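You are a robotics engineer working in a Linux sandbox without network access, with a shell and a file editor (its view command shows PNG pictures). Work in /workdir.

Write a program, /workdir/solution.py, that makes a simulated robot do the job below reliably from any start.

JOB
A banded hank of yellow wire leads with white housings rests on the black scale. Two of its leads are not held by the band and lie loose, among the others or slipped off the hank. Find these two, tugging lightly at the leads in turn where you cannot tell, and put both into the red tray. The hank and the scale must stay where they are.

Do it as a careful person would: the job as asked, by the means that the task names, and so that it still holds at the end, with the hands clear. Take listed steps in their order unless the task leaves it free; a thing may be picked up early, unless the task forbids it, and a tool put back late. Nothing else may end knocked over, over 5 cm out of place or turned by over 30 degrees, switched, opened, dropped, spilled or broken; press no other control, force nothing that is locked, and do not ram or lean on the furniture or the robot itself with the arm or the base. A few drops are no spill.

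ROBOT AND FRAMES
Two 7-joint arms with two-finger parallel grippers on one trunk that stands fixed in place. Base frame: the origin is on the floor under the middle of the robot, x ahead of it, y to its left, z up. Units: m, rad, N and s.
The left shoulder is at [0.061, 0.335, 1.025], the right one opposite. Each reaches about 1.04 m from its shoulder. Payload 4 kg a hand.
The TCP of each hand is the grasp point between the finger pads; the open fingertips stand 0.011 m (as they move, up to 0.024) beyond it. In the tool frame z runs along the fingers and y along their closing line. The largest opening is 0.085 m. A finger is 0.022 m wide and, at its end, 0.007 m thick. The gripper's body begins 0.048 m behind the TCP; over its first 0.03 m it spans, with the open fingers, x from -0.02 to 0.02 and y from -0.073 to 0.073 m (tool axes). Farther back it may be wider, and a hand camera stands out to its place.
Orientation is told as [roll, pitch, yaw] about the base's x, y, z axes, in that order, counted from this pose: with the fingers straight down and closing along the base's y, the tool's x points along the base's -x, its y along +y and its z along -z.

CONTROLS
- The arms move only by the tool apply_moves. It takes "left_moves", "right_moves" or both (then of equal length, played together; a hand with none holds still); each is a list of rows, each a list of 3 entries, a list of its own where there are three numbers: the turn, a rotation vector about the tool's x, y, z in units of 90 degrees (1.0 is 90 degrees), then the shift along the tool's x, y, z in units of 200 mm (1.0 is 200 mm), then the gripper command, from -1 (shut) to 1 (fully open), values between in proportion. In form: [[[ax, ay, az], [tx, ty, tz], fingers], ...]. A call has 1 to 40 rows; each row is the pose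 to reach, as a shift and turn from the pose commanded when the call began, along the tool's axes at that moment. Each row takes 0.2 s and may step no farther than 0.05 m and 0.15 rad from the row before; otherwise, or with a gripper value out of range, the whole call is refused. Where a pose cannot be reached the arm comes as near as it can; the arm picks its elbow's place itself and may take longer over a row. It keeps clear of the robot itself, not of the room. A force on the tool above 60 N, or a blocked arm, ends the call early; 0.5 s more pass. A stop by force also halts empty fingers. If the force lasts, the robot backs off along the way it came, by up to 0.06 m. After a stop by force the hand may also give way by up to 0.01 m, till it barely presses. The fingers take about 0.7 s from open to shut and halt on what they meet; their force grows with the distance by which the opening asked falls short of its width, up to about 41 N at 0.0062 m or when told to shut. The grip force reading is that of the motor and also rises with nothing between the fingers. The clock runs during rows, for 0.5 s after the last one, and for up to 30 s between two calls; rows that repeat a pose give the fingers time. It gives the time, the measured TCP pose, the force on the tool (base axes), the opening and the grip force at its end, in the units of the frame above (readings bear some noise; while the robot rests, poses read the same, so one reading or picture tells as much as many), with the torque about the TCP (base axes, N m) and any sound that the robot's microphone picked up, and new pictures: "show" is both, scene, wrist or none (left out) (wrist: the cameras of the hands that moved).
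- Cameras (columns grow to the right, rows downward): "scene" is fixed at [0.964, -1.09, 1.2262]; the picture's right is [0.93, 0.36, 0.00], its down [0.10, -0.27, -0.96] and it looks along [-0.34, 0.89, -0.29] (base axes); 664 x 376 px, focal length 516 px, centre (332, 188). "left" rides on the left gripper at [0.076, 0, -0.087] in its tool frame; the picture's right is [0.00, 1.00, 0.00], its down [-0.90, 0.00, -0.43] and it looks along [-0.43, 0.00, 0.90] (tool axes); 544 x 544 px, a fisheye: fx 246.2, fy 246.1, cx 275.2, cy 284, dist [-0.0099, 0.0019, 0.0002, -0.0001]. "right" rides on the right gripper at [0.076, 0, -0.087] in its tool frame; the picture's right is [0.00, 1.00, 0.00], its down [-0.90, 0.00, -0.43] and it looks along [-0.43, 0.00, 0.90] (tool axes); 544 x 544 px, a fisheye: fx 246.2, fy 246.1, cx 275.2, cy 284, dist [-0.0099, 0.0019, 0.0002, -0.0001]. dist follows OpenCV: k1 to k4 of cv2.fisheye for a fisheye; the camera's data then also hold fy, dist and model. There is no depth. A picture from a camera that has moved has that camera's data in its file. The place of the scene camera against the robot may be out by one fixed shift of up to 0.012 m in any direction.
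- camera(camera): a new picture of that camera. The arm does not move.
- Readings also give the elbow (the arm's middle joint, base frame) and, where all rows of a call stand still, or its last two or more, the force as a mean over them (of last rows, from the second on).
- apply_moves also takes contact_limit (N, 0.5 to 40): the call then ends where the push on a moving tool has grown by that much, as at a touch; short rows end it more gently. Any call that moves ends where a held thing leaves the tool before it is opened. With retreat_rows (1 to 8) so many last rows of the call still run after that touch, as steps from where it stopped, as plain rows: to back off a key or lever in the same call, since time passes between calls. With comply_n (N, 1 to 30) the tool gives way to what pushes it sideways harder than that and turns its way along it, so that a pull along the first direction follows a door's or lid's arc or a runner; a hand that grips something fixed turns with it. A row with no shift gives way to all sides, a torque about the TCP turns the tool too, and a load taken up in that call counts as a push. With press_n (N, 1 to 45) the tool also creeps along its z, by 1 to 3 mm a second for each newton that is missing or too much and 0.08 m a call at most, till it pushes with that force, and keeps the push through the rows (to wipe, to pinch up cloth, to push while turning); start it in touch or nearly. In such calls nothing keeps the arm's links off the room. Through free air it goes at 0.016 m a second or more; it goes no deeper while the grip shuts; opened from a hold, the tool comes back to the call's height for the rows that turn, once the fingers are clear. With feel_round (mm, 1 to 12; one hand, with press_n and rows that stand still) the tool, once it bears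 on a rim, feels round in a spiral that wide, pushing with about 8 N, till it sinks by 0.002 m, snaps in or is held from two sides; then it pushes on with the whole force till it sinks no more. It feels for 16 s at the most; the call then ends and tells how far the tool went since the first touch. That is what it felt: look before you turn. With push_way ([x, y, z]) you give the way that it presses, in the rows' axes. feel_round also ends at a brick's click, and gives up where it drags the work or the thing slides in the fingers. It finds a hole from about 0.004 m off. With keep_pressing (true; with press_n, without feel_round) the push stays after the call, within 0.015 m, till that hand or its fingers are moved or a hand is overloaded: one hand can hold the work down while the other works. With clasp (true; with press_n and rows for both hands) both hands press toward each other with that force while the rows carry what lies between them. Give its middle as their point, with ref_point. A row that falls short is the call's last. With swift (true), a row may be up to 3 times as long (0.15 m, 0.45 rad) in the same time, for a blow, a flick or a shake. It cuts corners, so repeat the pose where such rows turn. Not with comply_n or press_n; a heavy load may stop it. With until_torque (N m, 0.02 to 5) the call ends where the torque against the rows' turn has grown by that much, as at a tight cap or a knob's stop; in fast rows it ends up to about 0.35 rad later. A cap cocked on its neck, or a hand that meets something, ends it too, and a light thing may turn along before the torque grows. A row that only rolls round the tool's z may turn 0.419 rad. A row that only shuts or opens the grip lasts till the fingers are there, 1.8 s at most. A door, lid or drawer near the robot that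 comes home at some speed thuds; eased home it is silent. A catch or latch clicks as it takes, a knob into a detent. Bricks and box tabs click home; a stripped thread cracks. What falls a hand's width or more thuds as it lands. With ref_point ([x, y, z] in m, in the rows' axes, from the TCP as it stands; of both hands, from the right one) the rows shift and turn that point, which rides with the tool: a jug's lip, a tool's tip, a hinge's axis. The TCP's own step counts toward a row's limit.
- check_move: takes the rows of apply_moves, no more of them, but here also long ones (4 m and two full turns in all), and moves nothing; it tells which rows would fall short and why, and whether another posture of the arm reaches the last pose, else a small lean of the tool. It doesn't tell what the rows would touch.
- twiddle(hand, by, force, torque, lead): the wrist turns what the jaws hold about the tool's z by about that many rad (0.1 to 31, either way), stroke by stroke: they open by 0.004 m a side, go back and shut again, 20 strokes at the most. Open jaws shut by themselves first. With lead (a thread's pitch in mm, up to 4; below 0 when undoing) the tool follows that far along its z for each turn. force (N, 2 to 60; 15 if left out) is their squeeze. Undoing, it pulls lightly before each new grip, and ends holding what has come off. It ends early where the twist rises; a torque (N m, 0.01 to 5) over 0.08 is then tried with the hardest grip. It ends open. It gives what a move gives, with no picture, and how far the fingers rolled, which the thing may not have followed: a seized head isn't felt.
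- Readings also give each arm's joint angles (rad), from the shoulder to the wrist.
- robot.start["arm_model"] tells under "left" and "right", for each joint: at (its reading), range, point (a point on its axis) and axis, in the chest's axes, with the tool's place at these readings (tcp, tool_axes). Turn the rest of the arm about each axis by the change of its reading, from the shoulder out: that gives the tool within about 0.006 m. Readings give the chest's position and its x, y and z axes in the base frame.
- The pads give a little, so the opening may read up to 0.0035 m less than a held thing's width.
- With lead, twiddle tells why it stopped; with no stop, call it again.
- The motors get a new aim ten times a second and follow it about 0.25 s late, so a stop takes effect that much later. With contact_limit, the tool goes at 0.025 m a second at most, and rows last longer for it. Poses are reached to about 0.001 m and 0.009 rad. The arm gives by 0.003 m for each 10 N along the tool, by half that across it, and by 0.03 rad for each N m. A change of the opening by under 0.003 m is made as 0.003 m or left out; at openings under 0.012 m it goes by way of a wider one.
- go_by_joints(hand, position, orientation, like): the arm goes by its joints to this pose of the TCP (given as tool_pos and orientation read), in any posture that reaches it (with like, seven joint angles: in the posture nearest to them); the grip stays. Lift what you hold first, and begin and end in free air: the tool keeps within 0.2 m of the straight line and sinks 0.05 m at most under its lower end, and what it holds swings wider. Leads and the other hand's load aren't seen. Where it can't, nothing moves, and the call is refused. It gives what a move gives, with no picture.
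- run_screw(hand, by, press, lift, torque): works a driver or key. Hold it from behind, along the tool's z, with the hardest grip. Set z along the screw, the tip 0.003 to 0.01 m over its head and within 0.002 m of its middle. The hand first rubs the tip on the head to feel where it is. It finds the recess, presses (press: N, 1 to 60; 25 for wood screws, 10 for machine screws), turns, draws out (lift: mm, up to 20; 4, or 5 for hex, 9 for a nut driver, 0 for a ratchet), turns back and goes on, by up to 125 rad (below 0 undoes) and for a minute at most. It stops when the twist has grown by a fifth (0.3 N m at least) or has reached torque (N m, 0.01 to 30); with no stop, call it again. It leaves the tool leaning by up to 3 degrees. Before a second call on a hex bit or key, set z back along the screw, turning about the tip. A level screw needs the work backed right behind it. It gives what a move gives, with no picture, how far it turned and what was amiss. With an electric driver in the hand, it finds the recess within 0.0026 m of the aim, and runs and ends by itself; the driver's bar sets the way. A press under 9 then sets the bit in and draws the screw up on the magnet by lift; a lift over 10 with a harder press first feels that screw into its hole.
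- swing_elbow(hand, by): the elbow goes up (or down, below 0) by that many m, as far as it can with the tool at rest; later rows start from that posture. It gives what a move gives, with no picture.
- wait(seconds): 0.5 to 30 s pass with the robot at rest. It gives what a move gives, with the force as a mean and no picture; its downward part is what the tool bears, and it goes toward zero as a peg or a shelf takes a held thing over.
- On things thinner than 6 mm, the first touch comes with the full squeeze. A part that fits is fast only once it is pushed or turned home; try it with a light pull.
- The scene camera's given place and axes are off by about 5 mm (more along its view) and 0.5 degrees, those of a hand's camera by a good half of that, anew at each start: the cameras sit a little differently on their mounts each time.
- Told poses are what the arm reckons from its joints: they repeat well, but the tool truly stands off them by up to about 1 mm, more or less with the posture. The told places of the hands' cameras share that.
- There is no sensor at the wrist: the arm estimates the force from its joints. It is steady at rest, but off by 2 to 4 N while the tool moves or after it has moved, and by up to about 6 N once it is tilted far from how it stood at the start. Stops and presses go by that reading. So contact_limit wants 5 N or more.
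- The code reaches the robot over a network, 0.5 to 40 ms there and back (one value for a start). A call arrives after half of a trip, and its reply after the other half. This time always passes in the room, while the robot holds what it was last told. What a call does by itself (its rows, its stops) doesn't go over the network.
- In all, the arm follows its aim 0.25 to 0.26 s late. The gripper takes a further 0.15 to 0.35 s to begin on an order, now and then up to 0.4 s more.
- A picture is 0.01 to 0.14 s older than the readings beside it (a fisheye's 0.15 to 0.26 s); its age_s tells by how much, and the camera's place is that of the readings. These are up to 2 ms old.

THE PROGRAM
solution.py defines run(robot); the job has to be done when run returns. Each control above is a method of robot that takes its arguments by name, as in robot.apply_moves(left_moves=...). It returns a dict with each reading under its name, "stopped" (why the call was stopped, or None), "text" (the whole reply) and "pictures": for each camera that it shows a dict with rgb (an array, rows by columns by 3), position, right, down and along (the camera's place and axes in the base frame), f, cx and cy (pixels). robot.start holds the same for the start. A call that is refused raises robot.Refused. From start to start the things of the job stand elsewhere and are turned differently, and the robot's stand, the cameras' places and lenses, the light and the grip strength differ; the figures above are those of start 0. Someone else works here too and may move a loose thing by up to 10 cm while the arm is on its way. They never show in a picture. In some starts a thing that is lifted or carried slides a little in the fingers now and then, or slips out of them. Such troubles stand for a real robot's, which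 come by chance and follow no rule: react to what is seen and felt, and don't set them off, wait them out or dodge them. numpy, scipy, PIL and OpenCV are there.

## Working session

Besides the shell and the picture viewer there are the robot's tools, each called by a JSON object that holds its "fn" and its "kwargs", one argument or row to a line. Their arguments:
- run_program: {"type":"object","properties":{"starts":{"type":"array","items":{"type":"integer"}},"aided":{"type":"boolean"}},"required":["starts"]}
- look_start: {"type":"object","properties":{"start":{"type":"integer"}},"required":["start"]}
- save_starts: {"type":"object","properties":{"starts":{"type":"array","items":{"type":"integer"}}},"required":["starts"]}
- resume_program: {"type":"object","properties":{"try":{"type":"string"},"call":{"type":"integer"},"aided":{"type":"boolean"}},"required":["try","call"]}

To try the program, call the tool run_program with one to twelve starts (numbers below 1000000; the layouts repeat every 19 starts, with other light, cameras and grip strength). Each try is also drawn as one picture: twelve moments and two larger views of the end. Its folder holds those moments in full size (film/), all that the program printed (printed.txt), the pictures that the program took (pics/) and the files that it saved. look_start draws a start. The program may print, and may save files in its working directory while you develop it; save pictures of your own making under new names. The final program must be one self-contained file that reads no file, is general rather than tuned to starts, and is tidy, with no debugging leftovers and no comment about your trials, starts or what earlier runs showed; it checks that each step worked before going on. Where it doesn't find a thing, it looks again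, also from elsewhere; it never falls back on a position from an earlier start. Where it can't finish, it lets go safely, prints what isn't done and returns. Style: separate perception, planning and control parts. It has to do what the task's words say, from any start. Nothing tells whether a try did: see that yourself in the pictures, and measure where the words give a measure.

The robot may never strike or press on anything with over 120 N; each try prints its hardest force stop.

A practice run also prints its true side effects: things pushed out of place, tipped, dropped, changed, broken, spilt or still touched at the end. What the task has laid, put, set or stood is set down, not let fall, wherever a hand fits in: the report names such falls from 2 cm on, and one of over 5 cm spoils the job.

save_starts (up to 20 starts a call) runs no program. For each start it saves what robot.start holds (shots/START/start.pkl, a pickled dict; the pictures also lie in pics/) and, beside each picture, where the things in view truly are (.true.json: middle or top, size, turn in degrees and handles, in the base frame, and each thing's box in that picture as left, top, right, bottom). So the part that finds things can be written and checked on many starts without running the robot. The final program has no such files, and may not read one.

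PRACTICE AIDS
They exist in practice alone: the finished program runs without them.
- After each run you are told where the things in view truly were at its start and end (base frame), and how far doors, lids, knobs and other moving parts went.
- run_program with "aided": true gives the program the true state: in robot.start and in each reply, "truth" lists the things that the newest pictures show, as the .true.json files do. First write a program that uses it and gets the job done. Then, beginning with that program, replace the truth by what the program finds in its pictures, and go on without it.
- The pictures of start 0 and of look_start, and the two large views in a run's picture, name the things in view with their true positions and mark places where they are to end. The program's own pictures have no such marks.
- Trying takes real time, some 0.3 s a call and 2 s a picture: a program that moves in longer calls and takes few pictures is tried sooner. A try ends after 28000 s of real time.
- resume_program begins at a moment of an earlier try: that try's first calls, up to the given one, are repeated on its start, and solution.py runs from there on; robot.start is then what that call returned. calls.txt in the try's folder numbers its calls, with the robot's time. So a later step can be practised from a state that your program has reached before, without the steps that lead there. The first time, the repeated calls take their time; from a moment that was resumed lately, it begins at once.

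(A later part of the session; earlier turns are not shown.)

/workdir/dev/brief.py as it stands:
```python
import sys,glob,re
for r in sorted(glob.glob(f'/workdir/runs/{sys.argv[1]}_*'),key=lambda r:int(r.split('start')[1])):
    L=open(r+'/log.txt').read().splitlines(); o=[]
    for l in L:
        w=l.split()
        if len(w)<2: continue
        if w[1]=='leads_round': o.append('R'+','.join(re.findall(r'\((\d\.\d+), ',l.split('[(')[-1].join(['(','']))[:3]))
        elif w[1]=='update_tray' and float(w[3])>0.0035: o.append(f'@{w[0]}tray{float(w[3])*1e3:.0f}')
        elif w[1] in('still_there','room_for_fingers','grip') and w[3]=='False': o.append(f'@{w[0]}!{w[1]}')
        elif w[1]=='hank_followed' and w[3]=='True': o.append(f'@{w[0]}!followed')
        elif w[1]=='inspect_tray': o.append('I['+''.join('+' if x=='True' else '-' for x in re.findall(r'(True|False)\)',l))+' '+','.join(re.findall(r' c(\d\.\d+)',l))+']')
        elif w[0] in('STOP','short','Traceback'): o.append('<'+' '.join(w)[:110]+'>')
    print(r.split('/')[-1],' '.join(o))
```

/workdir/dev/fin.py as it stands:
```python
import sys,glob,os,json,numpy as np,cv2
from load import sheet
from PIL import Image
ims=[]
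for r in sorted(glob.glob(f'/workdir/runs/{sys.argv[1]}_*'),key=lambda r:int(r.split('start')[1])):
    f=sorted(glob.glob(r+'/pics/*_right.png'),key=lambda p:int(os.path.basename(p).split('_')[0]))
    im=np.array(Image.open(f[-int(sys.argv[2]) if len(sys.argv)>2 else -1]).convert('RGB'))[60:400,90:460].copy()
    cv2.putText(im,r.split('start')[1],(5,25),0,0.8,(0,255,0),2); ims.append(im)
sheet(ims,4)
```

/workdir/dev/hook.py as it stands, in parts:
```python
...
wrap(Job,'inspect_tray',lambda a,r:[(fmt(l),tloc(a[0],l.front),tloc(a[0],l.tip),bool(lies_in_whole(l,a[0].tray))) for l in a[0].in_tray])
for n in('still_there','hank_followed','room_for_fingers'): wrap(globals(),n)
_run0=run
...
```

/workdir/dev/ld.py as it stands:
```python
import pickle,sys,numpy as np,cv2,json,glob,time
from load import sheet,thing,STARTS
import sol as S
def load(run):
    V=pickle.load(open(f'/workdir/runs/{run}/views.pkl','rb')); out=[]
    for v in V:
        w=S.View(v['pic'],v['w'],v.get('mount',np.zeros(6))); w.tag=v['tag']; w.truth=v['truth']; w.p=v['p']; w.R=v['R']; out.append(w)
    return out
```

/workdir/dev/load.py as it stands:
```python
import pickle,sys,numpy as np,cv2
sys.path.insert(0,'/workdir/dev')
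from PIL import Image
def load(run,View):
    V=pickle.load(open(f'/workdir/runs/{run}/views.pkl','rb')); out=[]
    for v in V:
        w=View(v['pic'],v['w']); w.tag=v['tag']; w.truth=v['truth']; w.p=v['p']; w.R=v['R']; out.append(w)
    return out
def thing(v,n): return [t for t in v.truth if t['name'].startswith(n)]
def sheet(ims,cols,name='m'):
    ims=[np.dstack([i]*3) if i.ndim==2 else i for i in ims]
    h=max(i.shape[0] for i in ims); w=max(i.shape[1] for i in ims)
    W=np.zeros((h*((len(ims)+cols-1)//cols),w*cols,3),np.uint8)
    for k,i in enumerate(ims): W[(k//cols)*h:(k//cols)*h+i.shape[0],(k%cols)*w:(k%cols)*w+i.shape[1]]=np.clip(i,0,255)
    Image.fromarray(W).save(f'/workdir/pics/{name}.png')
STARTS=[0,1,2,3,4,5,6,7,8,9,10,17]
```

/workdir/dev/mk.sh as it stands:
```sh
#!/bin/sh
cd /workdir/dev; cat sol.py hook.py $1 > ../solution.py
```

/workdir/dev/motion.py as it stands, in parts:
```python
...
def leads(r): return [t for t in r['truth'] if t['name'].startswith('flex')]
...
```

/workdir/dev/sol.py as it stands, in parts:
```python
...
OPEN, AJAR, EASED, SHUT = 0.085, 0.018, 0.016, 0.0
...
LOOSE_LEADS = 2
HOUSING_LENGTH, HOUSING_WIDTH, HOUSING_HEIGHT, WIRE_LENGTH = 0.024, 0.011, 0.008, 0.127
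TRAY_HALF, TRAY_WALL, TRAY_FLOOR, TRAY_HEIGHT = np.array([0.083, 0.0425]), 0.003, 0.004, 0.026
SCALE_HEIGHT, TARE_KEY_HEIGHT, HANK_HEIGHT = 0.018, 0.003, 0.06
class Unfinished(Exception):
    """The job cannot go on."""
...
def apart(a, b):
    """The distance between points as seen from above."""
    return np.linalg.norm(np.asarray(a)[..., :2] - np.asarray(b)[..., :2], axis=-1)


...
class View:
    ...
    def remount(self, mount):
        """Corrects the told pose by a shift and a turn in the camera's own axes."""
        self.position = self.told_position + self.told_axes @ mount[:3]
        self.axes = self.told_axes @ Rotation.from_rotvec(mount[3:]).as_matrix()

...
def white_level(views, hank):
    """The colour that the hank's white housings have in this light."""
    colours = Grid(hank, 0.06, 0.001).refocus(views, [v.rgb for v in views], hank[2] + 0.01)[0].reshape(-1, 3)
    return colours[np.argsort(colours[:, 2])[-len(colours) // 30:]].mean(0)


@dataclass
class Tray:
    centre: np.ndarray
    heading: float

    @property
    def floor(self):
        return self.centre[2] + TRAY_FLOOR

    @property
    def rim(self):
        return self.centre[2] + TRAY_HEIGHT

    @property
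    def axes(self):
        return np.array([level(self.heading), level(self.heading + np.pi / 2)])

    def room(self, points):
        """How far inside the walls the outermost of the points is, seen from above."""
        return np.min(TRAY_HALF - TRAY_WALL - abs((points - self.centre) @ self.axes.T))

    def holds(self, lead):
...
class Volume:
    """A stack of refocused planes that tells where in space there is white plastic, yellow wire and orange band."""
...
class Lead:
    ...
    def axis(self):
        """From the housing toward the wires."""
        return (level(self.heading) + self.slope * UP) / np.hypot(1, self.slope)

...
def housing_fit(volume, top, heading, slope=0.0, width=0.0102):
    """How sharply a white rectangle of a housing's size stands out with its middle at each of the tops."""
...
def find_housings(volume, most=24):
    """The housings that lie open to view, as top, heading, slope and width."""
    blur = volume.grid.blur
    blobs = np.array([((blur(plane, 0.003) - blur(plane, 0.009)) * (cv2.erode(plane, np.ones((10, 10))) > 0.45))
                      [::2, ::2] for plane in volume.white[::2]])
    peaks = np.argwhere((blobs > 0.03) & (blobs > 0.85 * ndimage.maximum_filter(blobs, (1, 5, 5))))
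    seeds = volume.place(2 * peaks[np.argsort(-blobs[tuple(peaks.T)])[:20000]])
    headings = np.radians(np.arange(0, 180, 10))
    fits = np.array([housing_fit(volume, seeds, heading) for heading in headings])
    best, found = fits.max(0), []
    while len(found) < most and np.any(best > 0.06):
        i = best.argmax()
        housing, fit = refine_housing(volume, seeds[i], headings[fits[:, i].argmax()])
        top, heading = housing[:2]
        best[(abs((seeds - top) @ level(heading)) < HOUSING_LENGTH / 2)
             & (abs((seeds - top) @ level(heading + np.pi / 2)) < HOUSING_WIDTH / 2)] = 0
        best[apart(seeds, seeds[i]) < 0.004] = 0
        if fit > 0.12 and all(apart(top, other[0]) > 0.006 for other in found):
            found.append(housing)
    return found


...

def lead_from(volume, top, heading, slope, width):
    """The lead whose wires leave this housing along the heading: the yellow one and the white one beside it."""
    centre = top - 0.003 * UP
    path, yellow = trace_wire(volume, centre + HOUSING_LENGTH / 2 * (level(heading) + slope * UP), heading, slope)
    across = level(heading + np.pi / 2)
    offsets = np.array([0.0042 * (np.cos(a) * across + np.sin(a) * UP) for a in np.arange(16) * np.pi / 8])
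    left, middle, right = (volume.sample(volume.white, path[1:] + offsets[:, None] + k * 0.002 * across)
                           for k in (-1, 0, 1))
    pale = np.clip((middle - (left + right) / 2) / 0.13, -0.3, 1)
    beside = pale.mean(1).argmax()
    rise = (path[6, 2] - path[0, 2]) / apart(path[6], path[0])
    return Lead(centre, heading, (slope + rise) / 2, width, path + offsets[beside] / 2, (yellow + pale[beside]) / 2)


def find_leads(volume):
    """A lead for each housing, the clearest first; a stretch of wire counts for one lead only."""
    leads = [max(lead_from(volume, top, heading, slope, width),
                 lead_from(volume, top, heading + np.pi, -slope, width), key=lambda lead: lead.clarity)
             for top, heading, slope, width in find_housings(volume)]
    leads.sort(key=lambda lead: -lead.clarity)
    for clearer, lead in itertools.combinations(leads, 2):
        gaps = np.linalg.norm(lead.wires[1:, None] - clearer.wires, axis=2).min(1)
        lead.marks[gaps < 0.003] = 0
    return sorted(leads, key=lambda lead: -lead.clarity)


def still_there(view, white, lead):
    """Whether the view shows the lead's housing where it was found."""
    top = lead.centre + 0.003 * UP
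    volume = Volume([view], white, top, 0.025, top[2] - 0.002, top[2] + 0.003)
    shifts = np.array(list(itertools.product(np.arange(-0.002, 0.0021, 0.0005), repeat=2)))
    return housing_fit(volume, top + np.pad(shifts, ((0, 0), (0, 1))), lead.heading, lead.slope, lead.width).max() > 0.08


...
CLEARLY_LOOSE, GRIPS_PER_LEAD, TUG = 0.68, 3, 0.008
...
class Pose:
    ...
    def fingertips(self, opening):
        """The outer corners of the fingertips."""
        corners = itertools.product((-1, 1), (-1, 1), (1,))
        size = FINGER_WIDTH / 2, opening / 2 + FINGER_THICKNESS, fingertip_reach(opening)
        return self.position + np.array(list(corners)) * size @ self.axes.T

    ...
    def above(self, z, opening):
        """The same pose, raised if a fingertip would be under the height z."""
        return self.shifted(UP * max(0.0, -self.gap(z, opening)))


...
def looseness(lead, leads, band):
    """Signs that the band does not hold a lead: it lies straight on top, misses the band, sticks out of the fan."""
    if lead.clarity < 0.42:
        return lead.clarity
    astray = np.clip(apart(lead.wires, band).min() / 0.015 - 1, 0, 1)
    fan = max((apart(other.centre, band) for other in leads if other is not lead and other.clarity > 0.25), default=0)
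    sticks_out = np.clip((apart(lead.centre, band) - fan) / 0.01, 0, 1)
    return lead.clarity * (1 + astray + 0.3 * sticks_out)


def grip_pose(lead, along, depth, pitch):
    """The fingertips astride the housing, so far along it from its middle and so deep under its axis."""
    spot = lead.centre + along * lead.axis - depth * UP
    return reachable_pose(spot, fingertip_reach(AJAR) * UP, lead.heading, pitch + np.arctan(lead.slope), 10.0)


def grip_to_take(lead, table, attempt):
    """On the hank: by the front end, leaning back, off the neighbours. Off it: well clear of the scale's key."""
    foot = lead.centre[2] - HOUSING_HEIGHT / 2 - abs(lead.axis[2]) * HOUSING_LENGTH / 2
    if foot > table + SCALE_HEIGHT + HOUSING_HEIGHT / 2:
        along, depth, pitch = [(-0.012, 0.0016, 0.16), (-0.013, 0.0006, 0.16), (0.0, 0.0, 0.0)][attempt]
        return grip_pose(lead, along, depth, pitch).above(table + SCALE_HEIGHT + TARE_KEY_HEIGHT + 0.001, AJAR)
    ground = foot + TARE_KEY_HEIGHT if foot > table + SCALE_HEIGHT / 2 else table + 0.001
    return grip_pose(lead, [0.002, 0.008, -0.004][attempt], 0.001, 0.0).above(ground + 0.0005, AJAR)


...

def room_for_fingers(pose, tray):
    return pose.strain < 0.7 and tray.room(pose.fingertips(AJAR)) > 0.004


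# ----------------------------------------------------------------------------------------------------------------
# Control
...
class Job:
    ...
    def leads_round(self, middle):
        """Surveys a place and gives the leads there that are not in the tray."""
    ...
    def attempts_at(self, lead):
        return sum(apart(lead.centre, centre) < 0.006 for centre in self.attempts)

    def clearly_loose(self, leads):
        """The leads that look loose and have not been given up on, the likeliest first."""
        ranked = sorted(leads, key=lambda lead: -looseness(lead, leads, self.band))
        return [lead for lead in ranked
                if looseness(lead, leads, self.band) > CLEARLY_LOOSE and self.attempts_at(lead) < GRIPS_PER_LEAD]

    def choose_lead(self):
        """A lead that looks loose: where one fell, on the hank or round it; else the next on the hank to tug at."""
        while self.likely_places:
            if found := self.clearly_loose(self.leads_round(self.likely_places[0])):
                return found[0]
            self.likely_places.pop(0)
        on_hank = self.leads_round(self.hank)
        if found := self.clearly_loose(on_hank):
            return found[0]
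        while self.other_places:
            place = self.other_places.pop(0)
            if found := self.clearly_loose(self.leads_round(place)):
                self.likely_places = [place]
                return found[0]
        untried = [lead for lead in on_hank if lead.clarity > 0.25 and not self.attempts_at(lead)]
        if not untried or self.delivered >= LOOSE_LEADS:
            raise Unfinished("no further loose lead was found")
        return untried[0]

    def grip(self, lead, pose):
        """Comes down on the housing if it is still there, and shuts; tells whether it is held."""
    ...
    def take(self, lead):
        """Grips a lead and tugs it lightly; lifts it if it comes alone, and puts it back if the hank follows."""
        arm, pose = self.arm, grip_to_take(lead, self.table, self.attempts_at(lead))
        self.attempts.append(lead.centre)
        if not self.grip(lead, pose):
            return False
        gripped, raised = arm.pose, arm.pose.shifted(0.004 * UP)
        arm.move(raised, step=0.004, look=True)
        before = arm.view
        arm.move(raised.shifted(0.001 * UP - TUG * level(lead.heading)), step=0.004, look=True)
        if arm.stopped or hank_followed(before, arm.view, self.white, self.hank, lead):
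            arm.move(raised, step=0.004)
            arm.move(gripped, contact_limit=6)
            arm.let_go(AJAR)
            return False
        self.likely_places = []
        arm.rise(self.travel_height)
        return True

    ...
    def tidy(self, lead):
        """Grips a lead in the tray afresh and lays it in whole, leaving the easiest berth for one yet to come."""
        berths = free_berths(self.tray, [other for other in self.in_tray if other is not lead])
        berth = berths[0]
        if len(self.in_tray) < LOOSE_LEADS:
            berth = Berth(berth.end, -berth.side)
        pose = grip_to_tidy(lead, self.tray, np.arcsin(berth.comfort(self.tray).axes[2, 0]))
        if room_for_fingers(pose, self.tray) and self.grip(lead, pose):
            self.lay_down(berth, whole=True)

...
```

```bash
cd /workdir/dev; python - <<'E'
s=open('sol.py').read()
def rep(a,b):
    global s
    assert s.count(a)==1,(s.count(a),a)
    s=s.replace(a,b)
rep('''    """The housings that lie open to view, as top, heading, slope and width."""''','''    """The housings that lie open to view, as top, heading, slope, width and how well the outline fits."""''')
rep('''            found.append(housing)
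''','''            found.append((*housing, fit))
''')
rep('def lead_from(volume, top, heading, slope, width):','def lead_from(volume, top, heading, slope, width, fit):')
rep('''    return Lead(centre, heading, (slope + rise) / 2, width, path + offsets[beside] / 2, (yellow + pale[beside]) / 2)
''','''    belief = min(1.0, fit / 0.28) ** 2 * np.clip(yellow.mean() / 0.35, 0, 1)
    marks = belief * (yellow + pale[beside]) / 2
    return Lead(centre, heading, (slope + rise) / 2, width, path + offsets[beside] / 2, marks)
''')
rep('''    leads = [max(lead_from(volume, top, heading, slope, width),
                 lead_from(volume, top, heading + np.pi, -slope, width), key=lambda lead: lead.clarity)
             for top, heading, slope, width in find_housings(volume)]''','''    leads = [max(lead_from(volume, top, heading, slope, width, fit),
                 lead_from(volume, top, heading + np.pi, -slope, width, fit), key=lambda lead: lead.clarity)
             for top, heading, slope, width, fit in find_housings(volume)]''')
rep('''    @property
    def tip(self):
        return self.wires[-1]
''','''    @property
    def tip(self):
        return self.wires[-1]

    @property
    def foot(self):
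        """The height of the housing's lowest edge."""
        return self.centre[2] - HOUSING_HEIGHT / 2 - abs(self.axis[2]) * HOUSING_LENGTH / 2
''')
rep('''    return housing_fit(volume, top + np.pad(shifts, ((0, 0), (0, 1))), lead.heading, lead.slope, lead.width).max() > 0.08
''','''    tops = top + np.pad(shifts, ((0, 0), (0, 1)))
    return housing_fit(volume, tops, lead.heading, lead.slope, lead.width).max() > 0.08
''')
rep("    if lead.clarity < 0.42:\n","    if lead.clarity < 0.5:\n")
rep(s[s.index('def grip_to_take('):s.index('@dataclass\nclass Hold')],'''def lies_low(lead, table):
    """Whether the housing rests on the scale or the table rather than on the hank."""
    return lead.foot < table + SCALE_HEIGHT + HOUSING_HEIGHT / 2


def wall_gap(pose, tray):
    """How far the fingertips stay from the tray's walls, within them or without; 5 mm is as good as more."""
    rooms = np.array([tray.room(corner) for corner in pose.fingertips(AJAR)])
    return min(0.005, max(rooms.min(), -rooms.max() - TRAY_WALL))


def grips_to_take(lead, table, tray):
    """On the hank: by the front end, leaning back, off the neighbours. Off it: clear of the scale's key and tray."""
    if not lies_low(lead, table):
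        return [grip_pose(lead, along, depth, pitch).above(table + SCALE_HEIGHT + TARE_KEY_HEIGHT + 0.001, AJAR)
                for along, depth, pitch in [(-0.012, 0.0016, 0.16), (-0.013, 0.0006, 0.16), (0.0, 0.0, 0.0)]]
    ground = lead.foot + TARE_KEY_HEIGHT if lead.foot > table + SCALE_HEIGHT / 2 else table + 0.001
    poses = [grip_pose(lead, along, 0.001, 0.0).above(ground + 0.0005, AJAR) for along in (0.0, -0.014, 0.014)]
    return sorted(poses, key=lambda pose: -wall_gap(pose, tray))


def grip_to_tidy(lead, tray, pitch):
    """By the housing's rear half, so that its front end can go close to a wall; None if the fingers have no room."""
    poses = [grip_pose(lead, along, 0.0005, pitch).above(tray.floor + 0.001, AJAR) for along in (0.009, 0.014, 0.004)]
    pose = max(poses, key=lambda pose: wall_gap(pose, tray))
    return pose if pose.strain < 0.7 and wall_gap(pose, tray) > 0.002 else None


''')
rep('''

def room_for_fingers(pose, tray):
    return pose.strain < 0.7 and tray.room(pose.fingertips(AJAR)) > 0.004
''','')
rep('''        if room_for_fingers(pose, self.tray) and self.grip(lead, pose):''','''        if pose and self.grip(lead, pose):''')
rep('''        arm, pose = self.arm, grip_to_take(lead, self.table, self.attempts_at(lead))
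''','''        arm, pose = self.arm, grips_to_take(lead, self.table, self.tray)[self.attempts_at(lead)]
''')
rep('''        while self.other_places:
            place = self.other_places.pop(0)
            if found := self.clearly_loose(self.leads_round(place)):
                self.likely_places = [place]
                return found[0]
        untried''','''        stranded = [lead for lead in on_hank if lies_low(lead, self.table) and self.attempts_at(lead) >= GRIPS_PER_LEAD]
        if len(self.in_tray) + len(stranded) >= LOOSE_LEADS:
            raise Unfinished("a lead that lies off the hank could not be gripped")
        while self.other_places:
            place = self.other_places.pop(0)
            if found := [lead for lead in self.clearly_loose(self.leads_round(place)) if lies_low(lead, self.table)]:
                self.likely_places = [place]
                return found[0]
        untried''')
open('sol.py','w').write(s)
h=open('hook.py').read().replace("('still_there','hank_followed','room_for_fingers')","('still_there','hank_followed')")
open('hook.py','w').write(h)
E
awk 'length>120' sol.py; ./mk.sh; python -c "import sol"
```

```text
(no output)
```

{"fn": "run_program", "kwargs": {
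  "starts": [101,202,303,404,505,606,707,808,909,1010,1111,1212]
}}

```text
start 101: the program ran to its end; ended at 200 s after 100 calls; force stops 0; side effects: none; picture: runs/011_start101/film.png
truly, at the start (base frame, m): flexible wire lead middle [0.722, -0.139, 0.792], turned -38.0 degrees; rework tray middle [0.631, 0.105, 0.763], turned -124.0 degrees; flexible wire lead middle [0.674, -0.064, 0.788], turned -87.0 degrees; banded lead hank middle [0.785, -0.1, 0.787], turned -90.0 degrees; parts scale middle [0.75, -0.11, 0.759], turned -90.0 degrees; parts scale tare button middle [0.664, -0.165, 0.769], slid to -0.0 (shut 0.0, open 0.002)
truly, at the end (base frame, m): flexible wire lead middle [0.61, 0.044, 0.759], turned -19.0 degrees; rework tray middle [0.631, 0.105, 0.763], turned -124.0 degrees; flexible wire lead middle [0.585, 0.061, 0.758], turned -53.0 degrees; banded lead hank middle [0.785, -0.1, 0.787], turned -90.0 degrees; parts scale middle [0.75, -0.11, 0.759], turned -90.0 degrees; parts scale tare button middle [0.664, -0.165, 0.769], slid to -0.0 (shut 0.0, open 0.002); pass tray middle [0.853, 0.153, 0.763], turned -90.0 degrees; checker test key middle [0.938, 0.015, 0.794], slid to -0.0 (shut 0.0, open 0.003); checker power switch middle [0.938, 0.053, 0.791], turned to -12.0 degrees (shut -12.0, open 12.0); clip checker middle [0.965, 0.015, 0.778], turned -90.0 degrees
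truly, parts that move: parts scale tare button slides from 0 (shut) to 2 (open) mm: -0 at the start, -0 to -0 on the way, -0 at the end; checker test key slides from 0 (shut) to 3 (open) mm: -0 at the start, -0 to -0 on the way, -0 at the end; checker power switch turns from -12 (shut) to 12 (open) degrees: -12 at the start, -12 to -12 on the way, -12 at the end
Both loose leads are in the red tray.

start 202: the program ran to its end; ended at 201 s after 100 calls; force stops 0; side effects: none; picture: runs/011_start202/film.png
truly, at the start (base frame, m): flexible wire lead middle [0.722, -0.189, 0.792], turned -38.0 degrees; rework tray middle [0.693, 0.036, 0.763], turned -82.0 degrees; flexible wire lead middle [0.674, -0.114, 0.788], turned -87.0 degrees; banded lead hank middle [0.785, -0.15, 0.787], turned -90.0 degrees; parts scale middle [0.75, -0.16, 0.759], turned -90.0 degrees; parts scale tare button middle [0.664, -0.215, 0.769], slid to -0.0 (shut 0.0, open 0.002)
truly, at the end (base frame, m): flexible wire lead middle [0.717, -0.024, 0.759], turned 23.0 degrees; rework tray middle [0.693, 0.036, 0.763], turned -82.0 degrees; flexible wire lead middle [0.688, -0.027, 0.759], turned -11.0 degrees; banded lead hank middle [0.785, -0.15, 0.787], turned -90.0 degrees; parts scale middle [0.75, -0.16, 0.759], turned -90.0 degrees; checker test key middle [0.938, -0.035, 0.794], slid to -0.0 (shut 0.0, open 0.003); checker power switch middle [0.938, 0.003, 0.791], turned to -12.0 degrees (shut -12.0, open 12.0); pass tray middle [0.853, 0.103, 0.763], turned -90.0 degrees; clip checker middle [0.965, -0.035, 0.778], turned -90.0 degrees; parts scale tare button middle [0.664, -0.215, 0.769], slid to -0.0 (shut 0.0, open 0.002); insulating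 tape roll middle [1.15, -0.04, 0.763], turned -90.0 degrees; insulating tape roll middle [1.155, -0.107, 0.763], turned -90.0 degrees; smoky storage box middle [1.185, -0.115, 0.825], turned -90.0 degrees
truly, parts that move: parts scale tare button slides from 0 (shut) to 2 (open) mm: -0 at the start, -0 to -0 on the way, -0 at the end; checker test key slides from 0 (shut) to 3 (open) mm: -0 at the start, -0 to -0 on the way, -0 at the end; checker power switch turns from -12 (shut) to 12 (open) degrees: -12 at the start, -12 to -12 on the way, -12 at the end
Both loose leads are in the red tray.

start 303: the program ran to its end; ended at 203 s after 100 calls; force stops 0; side effects: none; picture: runs/011_start303/film.png
truly, at the start (base frame, m): flexible wire lead middle [0.672, -0.139, 0.792], turned -38.0 degrees; rework tray middle [0.594, 0.072, 0.763], turned -30.0 degrees; flexible wire lead middle [0.624, -0.064, 0.788], turned -87.0 degrees; banded lead hank middle [0.735, -0.1, 0.787], turned -90.0 degrees; parts scale middle [0.7, -0.11, 0.759], turned -90.0 degrees; parts scale tare button middle [0.614, -0.165, 0.769], slid to -0.0 (shut 0.0, open 0.002)
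truly, at the end (base frame, m): flexible wire lead middle [0.549, 0.116, 0.759], turned -146.0 degrees; rework tray middle [0.594, 0.072, 0.763], turned -30.0 degrees; flexible wire lead middle [0.534, 0.088, 0.758], turned -99.0 degrees; banded lead hank middle [0.735, -0.1, 0.787], turned -90.0 degrees; parts scale middle [0.7, -0.11, 0.759], turned -90.0 degrees; parts scale tare button middle [0.614, -0.165, 0.769], slid to -0.0 (shut 0.0, open 0.002); pass tray middle [0.803, 0.153, 0.763], turned -90.0 degrees; checker power switch middle [0.888, 0.053, 0.791], turned to -12.0 degrees (shut -12.0, open 12.0); checker test key middle [0.888, 0.015, 0.794], slid to -0.0 (shut 0.0, open 0.003); clip checker middle [0.915, 0.015, 0.778], turned -90.0 degrees
truly, parts that move: parts scale tare button slides from 0 (shut) to 2 (open) mm: -0 at the start, -0 to -0 on the way, -0 at the end; checker test key slides from 0 (shut) to 3 (open) mm: -0 at the start, -0 to -0 on the way, -0 at the end; checker power switch turns from -12 (shut) to 12 (open) degrees: -12 at the start, -12 to -12 on the way, -12 at the end
Both loose leads are in the red tray.

start 404: the program ran to its end; ended at 201 s after 100 calls; force stops 0; side effects: none; picture: runs/011_start404/film.png
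truly, at the start (base frame, m): flexible wire lead middle [0.722, -0.139, 0.792], turned -38.0 degrees; rework tray middle [0.629, 0.082, 0.763], turned -132.0 degrees; flexible wire lead middle [0.674, -0.064, 0.788], turned -87.0 degrees; banded lead hank middle [0.785, -0.1, 0.787], turned -90.0 degrees; parts scale middle [0.75, -0.11, 0.759], turned -90.0 degrees; parts scale tare button middle [0.664, -0.165, 0.769], slid to -0.0 (shut 0.0, open 0.002)
truly, at the end (base frame, m): flexible wire lead middle [0.599, 0.026, 0.759], turned -28.0 degrees; rework tray middle [0.629, 0.082, 0.763], turned -132.0 degrees; flexible wire lead middle [0.576, 0.045, 0.758], turned -61.0 degrees; banded lead hank middle [0.785, -0.1, 0.787], turned -90.0 degrees; parts scale middle [0.75, -0.11, 0.759], turned -90.0 degrees; parts scale tare button middle [0.664, -0.165, 0.769], slid to -0.0 (shut 0.0, open 0.002); pass tray middle [0.853, 0.153, 0.763], turned -90.0 degrees; checker test key middle [0.938, 0.015, 0.794], slid to -0.0 (shut 0.0, open 0.003); checker power switch middle [0.938, 0.053, 0.791], turned to -12.0 degrees (shut -12.0, open 12.0); clip checker middle [0.965, 0.015, 0.778], turned -90.0 degrees
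truly, parts that move: parts scale tare button slides from 0 (shut) to 2 (open) mm: -0 at the start, -0 to -0 on the way, -0 at the end; checker test key slides from 0 (shut) to 3 (open) mm: -0 at the start, -0 to -0 on the way, -0 at the end; checker power switch turns from -12 (shut) to 12 (open) degrees: -12 at the start, -12 to -12 on the way, -12 at the end
Both loose leads are in the red tray.

start 505: the program ran to its end; ended at 198 s after 98 calls; force stops 0; side effects: none; picture: runs/011_start505/film.png
truly, at the start (base frame, m): flexible wire lead middle [0.722, -0.139, 0.792], turned -38.0 degrees; rework tray middle [0.74, 0.093, 0.763], turned 85.0 degrees; flexible wire lead middle [0.674, -0.064, 0.788], turned -87.0 degrees; banded lead hank middle [0.785, -0.1, 0.787], turned -90.0 degrees; parts scale middle [0.75, -0.11, 0.759], turned -90.0 degrees; parts scale tare button middle [0.664, -0.165, 0.769], slid to -0.0 (shut 0.0, open 0.002)
truly, at the end (base frame, m): flexible wire lead middle [0.752, 0.03, 0.759], turned 14.0 degrees; rework tray middle [0.74, 0.093, 0.763], turned 85.0 degrees; flexible wire lead middle [0.719, 0.032, 0.758], turned -24.0 degrees; banded lead hank middle [0.785, -0.1, 0.787], turned -90.0 degrees; parts scale middle [0.75, -0.11, 0.759], turned -90.0 degrees; checker test key middle [0.938, 0.015, 0.794], slid to -0.0 (shut 0.0, open 0.003); checker power switch middle [0.938, 0.053, 0.791], turned to -12.0 degrees (shut -12.0, open 12.0); pass tray middle [0.853, 0.153, 0.763], turned -90.0 degrees; clip checker middle [0.965, 0.015, 0.778], turned -90.0 degrees; parts scale tare button middle [0.664, -0.165, 0.769], slid to -0.0 (shut 0.0, open 0.002); insulating tape roll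 middle [1.15, 0.01, 0.763], turned -90.0 degrees; insulating tape roll middle [1.155, -0.057, 0.763], turned -90.0 degrees; smoky storage box middle [1.185, -0.065, 0.825], turned -90.0 degrees; small bag of terminal locks middle [1.126, 0.274, 0.759]; insulating tape roll middle [1.215, 0.015, 0.763], turned -90.0 degrees; checker cord middle [1.152, -0.205, 0.76]
truly, parts that move: parts scale tare button slides from 0 (shut) to 2 (open) mm: -0 at the start, -0 to -0 on the way, -0 at the end; checker test key slides from 0 (shut) to 3 (open) mm: -0 at the start, -0 to -0 on the way, -0 at the end; checker power switch turns from -12 (shut) to 12 (open) degrees: -12 at the start, -12 to -12 on the way, -12 at the end
Both loose leads are in the red tray.

start 606: the program ran to its end; ended at 204 s after 101 calls; force stops 0; side effects: none; picture: runs/011_start606/film.png
truly, at the start (base frame, m): flexible wire lead middle [0.772, -0.089, 0.792], turned -38.0 degrees; rework tray middle [0.726, 0.13, 0.763], turned -144.0 degrees; flexible wire lead middle [0.724, -0.014, 0.788], turned -87.0 degrees; banded lead hank middle [0.835, -0.05, 0.787], turned -90.0 degrees; parts scale middle [0.8, -0.06, 0.759], turned -90.0 degrees; parts scale tare button middle [0.714, -0.115, 0.769], slid to -0.0 (shut 0.0, open 0.002)
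truly, at the end (base frame, m): flexible wire lead middle [0.632, 0.201, 0.759], turned -80.0 degrees; rework tray middle [0.695, 0.22, 0.763], turned -143.0 degrees; flexible wire lead middle [0.65, 0.174, 0.758], turned -29.0 degrees; banded lead hank middle [0.835, -0.05, 0.787], turned -91.0 degrees; parts scale middle [0.8, -0.06, 0.759], turned -90.0 degrees; parts scale tare button middle [0.714, -0.115, 0.769], slid to -0.0 (shut 0.0, open 0.002); pass tray middle [0.903, 0.203, 0.763], turned -90.0 degrees; checker power switch middle [0.988, 0.103, 0.791], turned to -12.0 degrees (shut -12.0, open 12.0); checker test key middle [0.988, 0.065, 0.794], slid to -0.0 (shut 0.0, open 0.003); clip checker middle [1.015, 0.065, 0.778], turned -90.0 degrees
truly, parts that move: parts scale tare button slides from 0 (shut) to 2 (open) mm: -0 at the start, -0 to -0 on the way, -0 at the end; checker test key slides from 0 (shut) to 3 (open) mm: -0 at the start, -0 to -0 on the way, -0 at the end; checker power switch turns from -12 (shut) to 12 (open) degrees: -12 at the start, -12 to -12 on the way, -12 at the end
Both loose leads are in the red tray.

start 707: the program ran to its end; ended at 206 s after 100 calls; force stops 0; side effects: none; picture: runs/011_start707/film.png
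truly, at the start (base frame, m): flexible wire lead middle [0.772, -0.139, 0.792], turned -38.0 degrees; rework tray middle [0.754, 0.068, 0.763], turned 153.0 degrees; flexible wire lead middle [0.724, -0.064, 0.788], turned -87.0 degrees; banded lead hank middle [0.835, -0.1, 0.787], turned -90.0 degrees; parts scale middle [0.8, -0.11, 0.759], turned -90.0 degrees; parts scale tare button middle [0.714, -0.165, 0.769], slid to -0.0 (shut 0.0, open 0.002)
truly, at the end (base frame, m): flexible wire lead middle [0.707, 0.11, 0.759], turned -135.0 degrees; rework tray middle [0.754, 0.068, 0.763], turned 153.0 degrees; flexible wire lead middle [0.693, 0.084, 0.758], turned -100.0 degrees; banded lead hank middle [0.835, -0.1, 0.787], turned -90.0 degrees; parts scale middle [0.8, -0.11, 0.759], turned -90.0 degrees; parts scale tare button middle [0.714, -0.165, 0.769], slid to -0.0 (shut 0.0, open 0.002); pass tray middle [0.903, 0.153, 0.763], turned -90.0 degrees; checker power switch middle [0.988, 0.053, 0.791], turned to -12.0 degrees (shut -12.0, open 12.0); checker test key middle [0.988, 0.015, 0.794], slid to -0.0 (shut 0.0, open 0.003); clip checker middle [1.015, 0.015, 0.778], turned -90.0 degrees
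truly, parts that move: parts scale tare button slides from 0 (shut) to 2 (open) mm: -0 at the start, -0 to -0 on the way, -0 at the end; checker test key slides from 0 (shut) to 3 (open) mm: -0 at the start, -0 to -0 on the way, -0 at the end; checker power switch turns from -12 (shut) to 12 (open) degrees: -12 at the start, -12 to -12 on the way, -12 at the end
Both loose leads are in the red tray.

start 808: the program ran to its end; ended at 200 s after 100 calls; force stops 0; side effects: none; picture: runs/011_start808/film.png
truly, at the start (base frame, m): flexible wire lead middle [0.772, -0.139, 0.792], turned -38.0 degrees; rework tray middle [0.703, 0.11, 0.763], turned 164.0 degrees; flexible wire lead middle [0.724, -0.064, 0.788], turned -87.0 degrees; banded lead hank middle [0.835, -0.1, 0.787], turned -90.0 degrees; parts scale middle [0.8, -0.11, 0.759], turned -90.0 degrees; parts scale tare button middle [0.714, -0.165, 0.769], slid to -0.0 (shut 0.0, open 0.002)
truly, at the end (base frame, m): flexible wire lead middle [0.649, 0.143, 0.759], turned -131.0 degrees; rework tray middle [0.703, 0.11, 0.763], turned 164.0 degrees; flexible wire lead middle [0.641, 0.113, 0.758], turned -86.0 degrees; banded lead hank middle [0.835, -0.1, 0.787], turned -90.0 degrees; parts scale middle [0.8, -0.11, 0.759], turned -90.0 degrees; parts scale tare button middle [0.714, -0.165, 0.769], slid to -0.0 (shut 0.0, open 0.002); pass tray middle [0.903, 0.153, 0.763], turned -90.0 degrees; checker power switch middle [0.988, 0.053, 0.791], turned to -12.0 degrees (shut -12.0, open 12.0); checker test key middle [0.988, 0.015, 0.794], slid to -0.0 (shut 0.0, open 0.003); clip checker middle [1.015, 0.015, 0.778], turned -90.0 degrees
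truly, parts that move: parts scale tare button slides from 0 (shut) to 2 (open) mm: -0 at the start, -0 to -0 on the way, -0 at the end; checker test key slides from 0 (shut) to 3 (open) mm: -0 at the start, -0 to -0 on the way, -0 at the end; checker power switch turns from -12 (shut) to 12 (open) degrees: -12 at the start, -12 to -12 on the way, -12 at the end
Both loose leads are in the red tray.

start 909: the program ran to its end; ended at 198 s after 101 calls; force stops 0; side effects: none; picture: runs/011_start909/film.png
truly, at the start (base frame, m): flexible wire lead middle [0.672, -0.139, 0.792], turned -38.0 degrees; rework tray middle [0.634, 0.086, 0.763], turned -112.0 degrees; flexible wire lead middle [0.624, -0.064, 0.788], turned -87.0 degrees; banded lead hank middle [0.735, -0.1, 0.787], turned -90.0 degrees; parts scale middle [0.7, -0.11, 0.759], turned -90.0 degrees; parts scale tare button middle [0.614, -0.165, 0.769], slid to -0.0 (shut 0.0, open 0.002); pass tray middle [0.803, 0.153, 0.763], turned -90.0 degrees
truly, at the end (base frame, m): flexible wire lead middle [0.655, 0.084, 0.759], turned -9.0 degrees; rework tray middle [0.664, 0.146, 0.763], turned -112.0 degrees; flexible wire lead middle [0.628, 0.094, 0.758], turned -41.0 degrees; banded lead hank middle [0.735, -0.1, 0.787], turned -90.0 degrees; parts scale middle [0.7, -0.11, 0.759], turned -90.0 degrees; pass tray middle [0.803, 0.153, 0.763], turned -90.0 degrees; checker power switch middle [0.888, 0.053, 0.791], turned to -12.0 degrees (shut -12.0, open 12.0); checker test key middle [0.888, 0.015, 0.794], slid to -0.0 (shut 0.0, open 0.003); parts scale tare button middle [0.614, -0.165, 0.769], slid to -0.0 (shut 0.0, open 0.002); clip checker middle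 [0.915, 0.015, 0.778], turned -90.0 degrees; terminal lock middle [0.982, 0.302, 0.751], turned 60.0 degrees; terminal lock middle [0.978, 0.31, 0.751], turned 162.0 degrees; terminal lock middle [0.976, 0.316, 0.751], turned -82.0 degrees; terminal lock middle [0.984, 0.309, 0.751], turned 106.0 degrees; terminal lock middle [0.99, 0.304, 0.751], turned -169.0 degrees; terminal lock middle [0.983, 0.315, 0.751], turned 84.0 degrees
truly, parts that move: parts scale tare button slides from 0 (shut) to 2 (open) mm: -0 at the start, -0 to -0 on the way, -0 at the end; checker test key slides from 0 (shut) to 3 (open) mm: -0 at the start, -0 to -0 on the way, -0 at the end; checker power switch turns from -12 (shut) to 12 (open) degrees: -12 at the start, -12 to -12 on the way, -12 at the end
Both loose leads are in the red tray.

start 1010: the program ran to its end; ended at 196 s after 100 calls; force stops 0; side effects: none; picture: runs/011_start1010/film.png
truly, at the start (base frame, m): flexible wire lead middle [0.722, -0.139, 0.792], turned -38.0 degrees; rework tray middle [0.73, 0.103, 0.763], turned -96.0 degrees; flexible wire lead middle [0.674, -0.064, 0.788], turned -87.0 degrees; banded lead hank middle [0.785, -0.1, 0.787], turned -90.0 degrees; parts scale middle [0.75, -0.11, 0.759], turned -90.0 degrees; parts scale tare button middle [0.664, -0.165, 0.769], slid to -0.0 (shut 0.0, open 0.002)
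truly, at the end (base frame, m): flexible wire lead middle [0.74, 0.041, 0.759], turned 9.0 degrees; rework tray middle [0.73, 0.103, 0.763], turned -96.0 degrees; flexible wire lead middle [0.709, 0.041, 0.758], turned -25.0 degrees; banded lead hank middle [0.785, -0.1, 0.787], turned -90.0 degrees; parts scale middle [0.75, -0.11, 0.759], turned -90.0 degrees; checker test key middle [0.938, 0.015, 0.794], slid to -0.0 (shut 0.0, open 0.003); checker power switch middle [0.938, 0.053, 0.791], turned to -12.0 degrees (shut -12.0, open 12.0); pass tray middle [0.853, 0.153, 0.763], turned -90.0 degrees; clip checker middle [0.965, 0.015, 0.778], turned -90.0 degrees; parts scale tare button middle [0.664, -0.165, 0.769], slid to -0.0 (shut 0.0, open 0.002); insulating tape roll middle [1.15, 0.01, 0.763], turned -90.0 degrees; insulating tape roll middle [1.155, -0.057, 0.763], turned -90.0 degrees; smoky storage box middle [1.185, -0.065, 0.825], turned -90.0 degrees; small bag of terminal locks middle [1.126, 0.274, 0.759]; insulating tape roll middle [1.215, 0.015, 0.763], turned -90.0 degrees
truly, parts that move: parts scale tare button slides from 0 (shut) to 2 (open) mm: -0 at the start, -0 to -0 on the way, -0 at the end; checker test key slides from 0 (shut) to 3 (open) mm: -0 at the start, -0 to -0 on the way, -0 at the end; checker power switch turns from -12 (shut) to 12 (open) degrees: -12 at the start, -12 to -12 on the way, -12 at the end
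Both loose leads are in the red tray.

start 1111: the program ran to its end; ended at 204 s after 100 calls; force stops 0; side effects: none; picture: runs/011_start1111/film.png
truly, at the start (base frame, m): flexible wire lead middle [0.772, -0.138, 0.792], turned -38.0 degrees; rework tray middle [0.711, 0.078, 0.763], turned 163.0 degrees; flexible wire lead middle [0.724, -0.064, 0.788], turned -87.0 degrees; banded lead hank middle [0.835, -0.099, 0.787], turned -90.0 degrees; parts scale middle [0.8, -0.11, 0.759], turned -90.0 degrees; parts scale tare button middle [0.714, -0.165, 0.769], slid to -0.0 (shut 0.0, open 0.002)
truly, at the end (base frame, m): flexible wire lead middle [0.658, 0.109, 0.759], turned -126.0 degrees; rework tray middle [0.711, 0.077, 0.763], turned 163.0 degrees; flexible wire lead middle [0.647, 0.082, 0.758], turned -89.0 degrees; banded lead hank middle [0.835, -0.099, 0.787], turned -90.0 degrees; parts scale middle [0.8, -0.11, 0.759], turned -90.0 degrees; parts scale tare button middle [0.714, -0.165, 0.769], slid to -0.0 (shut 0.0, open 0.002); pass tray middle [0.903, 0.153, 0.763], turned -90.0 degrees; checker power switch middle [0.988, 0.053, 0.791], turned to -12.0 degrees (shut -12.0, open 12.0); checker test key middle [0.988, 0.015, 0.794], slid to -0.0 (shut 0.0, open 0.003); clip checker middle [1.015, 0.015, 0.778], turned -90.0 degrees
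truly, parts that move: parts scale tare button slides from 0 (shut) to 2 (open) mm: -0 at the start, -0 to -0 on the way, -0 at the end; checker test key slides from 0 (shut) to 3 (open) mm: -0 at the start, -0 to -0 on the way, -0 at the end; checker power switch turns from -12 (shut) to 12 (open) degrees: -12 at the start, -12 to -12 on the way, -12 at the end
Both loose leads are in the red tray.

start 1212: the program ran to its end; ended at 193 s after 100 calls; force stops 0; side effects: none; picture: runs/011_start1212/film.png
truly, at the start (base frame, m): flexible wire lead middle [0.722, -0.139, 0.792], turned -38.0 degrees; rework tray middle [0.615, 0.128, 0.763], turned -92.0 degrees; flexible wire lead middle [0.674, -0.064, 0.788], turned -87.0 degrees; banded lead hank middle [0.785, -0.1, 0.787], turned -90.0 degrees; parts scale middle [0.75, -0.11, 0.759], turned -90.0 degrees; parts scale tare button middle [0.664, -0.165, 0.769], slid to -0.0 (shut 0.0, open 0.002)
truly, at the end (base frame, m): flexible wire lead middle [0.628, 0.066, 0.759], turned 12.0 degrees; rework tray middle [0.615, 0.128, 0.763], turned -92.0 degrees; flexible wire lead middle [0.597, 0.067, 0.758], turned -21.0 degrees; banded lead hank middle [0.785, -0.1, 0.787], turned -90.0 degrees; parts scale middle [0.75, -0.11, 0.759], turned -90.0 degrees; parts scale tare button middle [0.664, -0.165, 0.769], slid to -0.0 (shut 0.0, open 0.002); pass tray middle [0.853, 0.153, 0.763], turned -90.0 degrees; checker test key middle [0.938, 0.015, 0.794], slid to -0.0 (shut 0.0, open 0.003); checker power switch middle [0.938, 0.053, 0.791], turned to -12.0 degrees (shut -12.0, open 12.0); clip checker middle [0.965, 0.015, 0.778], turned -90.0 degrees
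truly, parts that move: parts scale tare button slides from 0 (shut) to 2 (open) mm: -0 at the start, -0 to -0 on the way, -0 at the end; checker test key slides from 0 (shut) to 3 (open) mm: -0 at the start, -0 to -0 on the way, -0 at the end; checker power switch turns from -12 (shut) to 12 (open) degrees: -12 at the start, -12 to -12 on the way, -12 at the end
Both loose leads are in the red tray.
```

```bash
cd /workdir; python dev/brief.py 011 | cut -c1-400; cd dev; python fin.py 011
```

```text
011_start101 R1.9,1.14,0.44 @18tray5 I[- 0.93] I[+ 0.94] R1.18,0.44,0.38 I[-+ 0.95,0.93] I[++ 0.92,0.90]
011_start202 R1.88,1.01,0.4 @18tray4 I[- 0.95] I[+ 0.94] R1.17,0.49,0.44 I[-+ 0.94,0.91] I[++ 0.93,0.88]
011_start303 R1.91,1.21,0.47 I[- 0.97] I[+ 0.96] R1.25,0.51,0.5 I[+- 0.94,0.90] I[++ 0.94,0.93]
011_start404 R1.92,1.15,0.53 I[- 0.97] I[+ 0.94] R1.2,0.56,0.5 I[-+ 0.96,0.89] I[++ 0.95,0.85]
011_start505 R1.93,1.21,0.48 I[- 0.91] I[+ 0.77] R1.22,0.51,0.5 I[-+ 0.92,0.79] I[++ 0.97,0.78]
011_start606 R1.87,1.16,0.44 @18tray97 I[- 0.88] I[+ 0.94] R1.19,0.47,0.46 I[+- 0.80,0.67] I[++ 0.95,0.76]
011_start707 R1.92,1.16,0.45 I[- 0.92] I[+ 0.85] R1.22,0.52,0.49 I[-+ 0.96,0.89] I[++ 0.92,0.86]
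011_start808 R1.93,1.13,0.45 I[- 0.97] I[+ 0.96] R1.23,0.53,0.45 I[+- 0.93,0.90] I[++ 0.96,0.87]
011_start909 R1.95,1.21,0.46 @18tray68 I[- 0.95] I[+ 0.97] R1.22,0.55,0.48 I[+- 0.92,0.91] I[++ 0.91,0.85]
011_start1010 R1.92,1.16,0.48 @18tray4 I[- 0.96] I[+ 0.94] R1.16,0.48,0.43 I[-+ 0.93,0.89] I[++ 0.90,0.88]
011_start1111 R1.87,1.18,0.47 I[- 0.91] I[+ 0.90] R1.23,0.54,0.46 I[-+ 0.95,0.85] I[++ 0.92,0.86]
011_start1212 R1.92,1.1,0.46 I[- 0.94] I[+ 0.93] R1.15,0.48,0.46 I[-+ 0.94,0.92] I[++ 0.93,0.84]
```

View /workdir/pics/m.png

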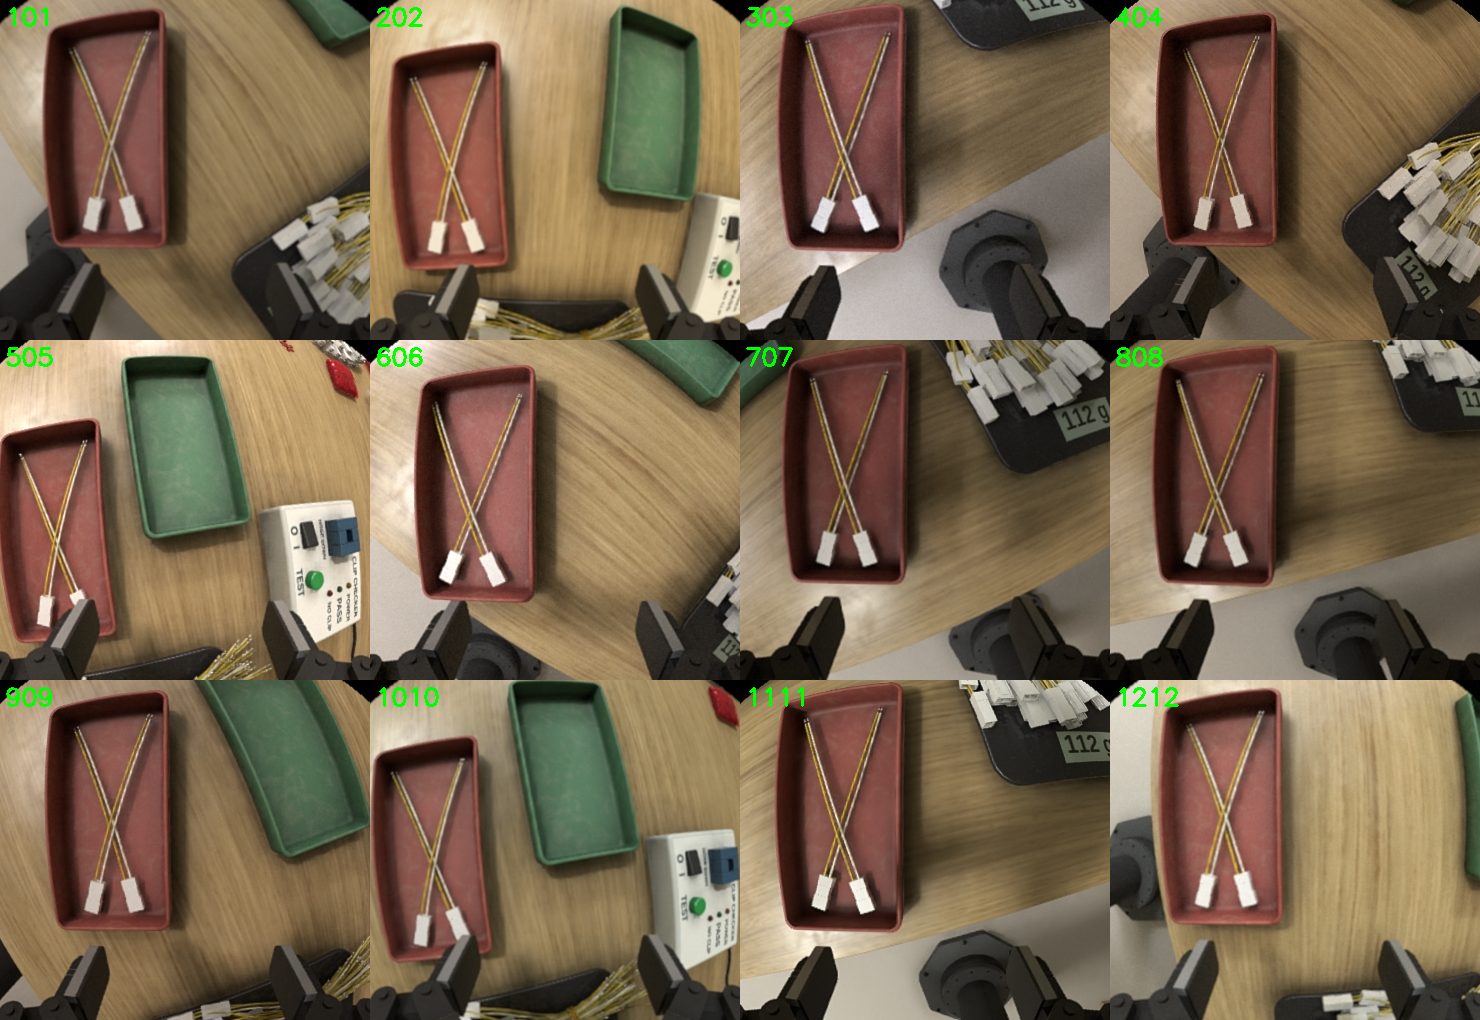

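```bash
cd /workdir/dev; cat > t_bl.py <<'E'
from ld import *
import re
from multiprocessing import Pool
cv2.setNumThreads(1)
def one(a):
    run,sig,noise=a
    V=load(run); L=open(f'/workdir/runs/{run}/log.txt').read().splitlines()
    hank=np.array(re.search(r'array\(\[(.*?)\]',[l for l in L if 'get_bearings' in l][0]).group(1).split(','),float)
    R=[l for l in L if ' leads_round ' in l]; table=float(re.search(r'\((0\.\d+),',R[0]).group(1))
    mount=pickle.load(open(f'/workdir/runs/{run}/views.pkl','rb'))[20]['mount']
    rng=np.random.default_rng(0); o=f'{run} blur {sig} noise {noise}: '
    for v in V:
        v.remount(mount)
        if sig: v.rgb=np.clip(cv2.GaussianBlur(v.rgb,(0,0),sig)+rng.normal(0,noise,v.rgb.shape),0,255).astype(np.uint8)
    white=S.white_level(V[5:14],hank)
    for r in R:
        i=int(r.split()[0]); vol=S.Volume(V[i-9:i],white,hank,0.15,table,table+0.065)
        H=S.find_housings(vol); leads=S.find_leads(vol); leads0=list(leads); leads.sort(key=lambda l:-S.looseness(l,leads0,vol.band))
        fits=sorted([h[4] for h in H])[::-1]
        o+=' | '+' '.join(f"{S.looseness(l,leads,vol.band):.2f}(c{l.clarity:.2f} f{min(H,key=lambda h:S.apart(h[0],l.centre))[4]:.2f})" for l in leads[:3])+f' top5 {np.mean(fits[:5]):.2f}'
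    return o
for o in Pool(2).map(one,[(r,s,n) for r in('011_start202','011_start1212','011_start303') for s,n in((0,0),(0.8,3))],1): print(o)
E
time python t_bl.py
```

```text
011_start202 blur 0 noise 0:  | 1.88(c0.94 f0.33) 1.01(c0.78 f0.36) 0.40(c0.40 f0.38) top5 0.37 | 1.17(c0.90 f0.37) 0.49(c0.49 f0.38) 0.44(c0.44 f0.31) top5 0.37
011_start202 blur 0.8 noise 3:  | 1.80(c0.90 f0.29) 1.07(c0.82 f0.32) 0.42(c0.42 f0.33) top5 0.32 | 1.13(c0.87 f0.32) 0.44(c0.44 f0.33) 0.36(c0.36 f0.27) top5 0.32
011_start1212 blur 0 noise 0:  | 1.92(c0.96 f0.35) 1.10(c0.85 f0.40) 0.46(c0.46 f0.41) top5 0.39 | 1.15(c0.89 f0.39) 0.48(c0.48 f0.41) 0.46(c0.46 f0.29) top5 0.39
011_start1212 blur 0.8 noise 3:  | 1.87(c0.94 f0.30) 1.05(c0.81 f0.34) 0.40(c0.40 f0.35) top5 0.34 | 1.10(c0.85 f0.33) 0.44(c0.44 f0.35) 0.37(c0.37 f0.27) top5 0.34
011_start303 blur 0 noise 0:  | 1.91(c0.96 f0.40) 1.21(c0.93 f0.44) 0.47(c0.47 f0.48) top5 0.43 | 1.25(c0.96 f0.45) 0.51(c0.51 f0.47) 0.50(c0.50 f0.34) top5 0.44
011_start303 blur 0.8 noise 3:  | 1.90(c0.95 f0.34) 1.13(c0.87 f0.37) 0.42(c0.42 f0.40) top5 0.37 | 1.20(c0.93 f0.37) 0.46(c0.46 f0.40) 0.44(c0.44 f0.31) top5 0.37
real	1m10.145s
user	2m13.305s
sys	0m2.284s
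```

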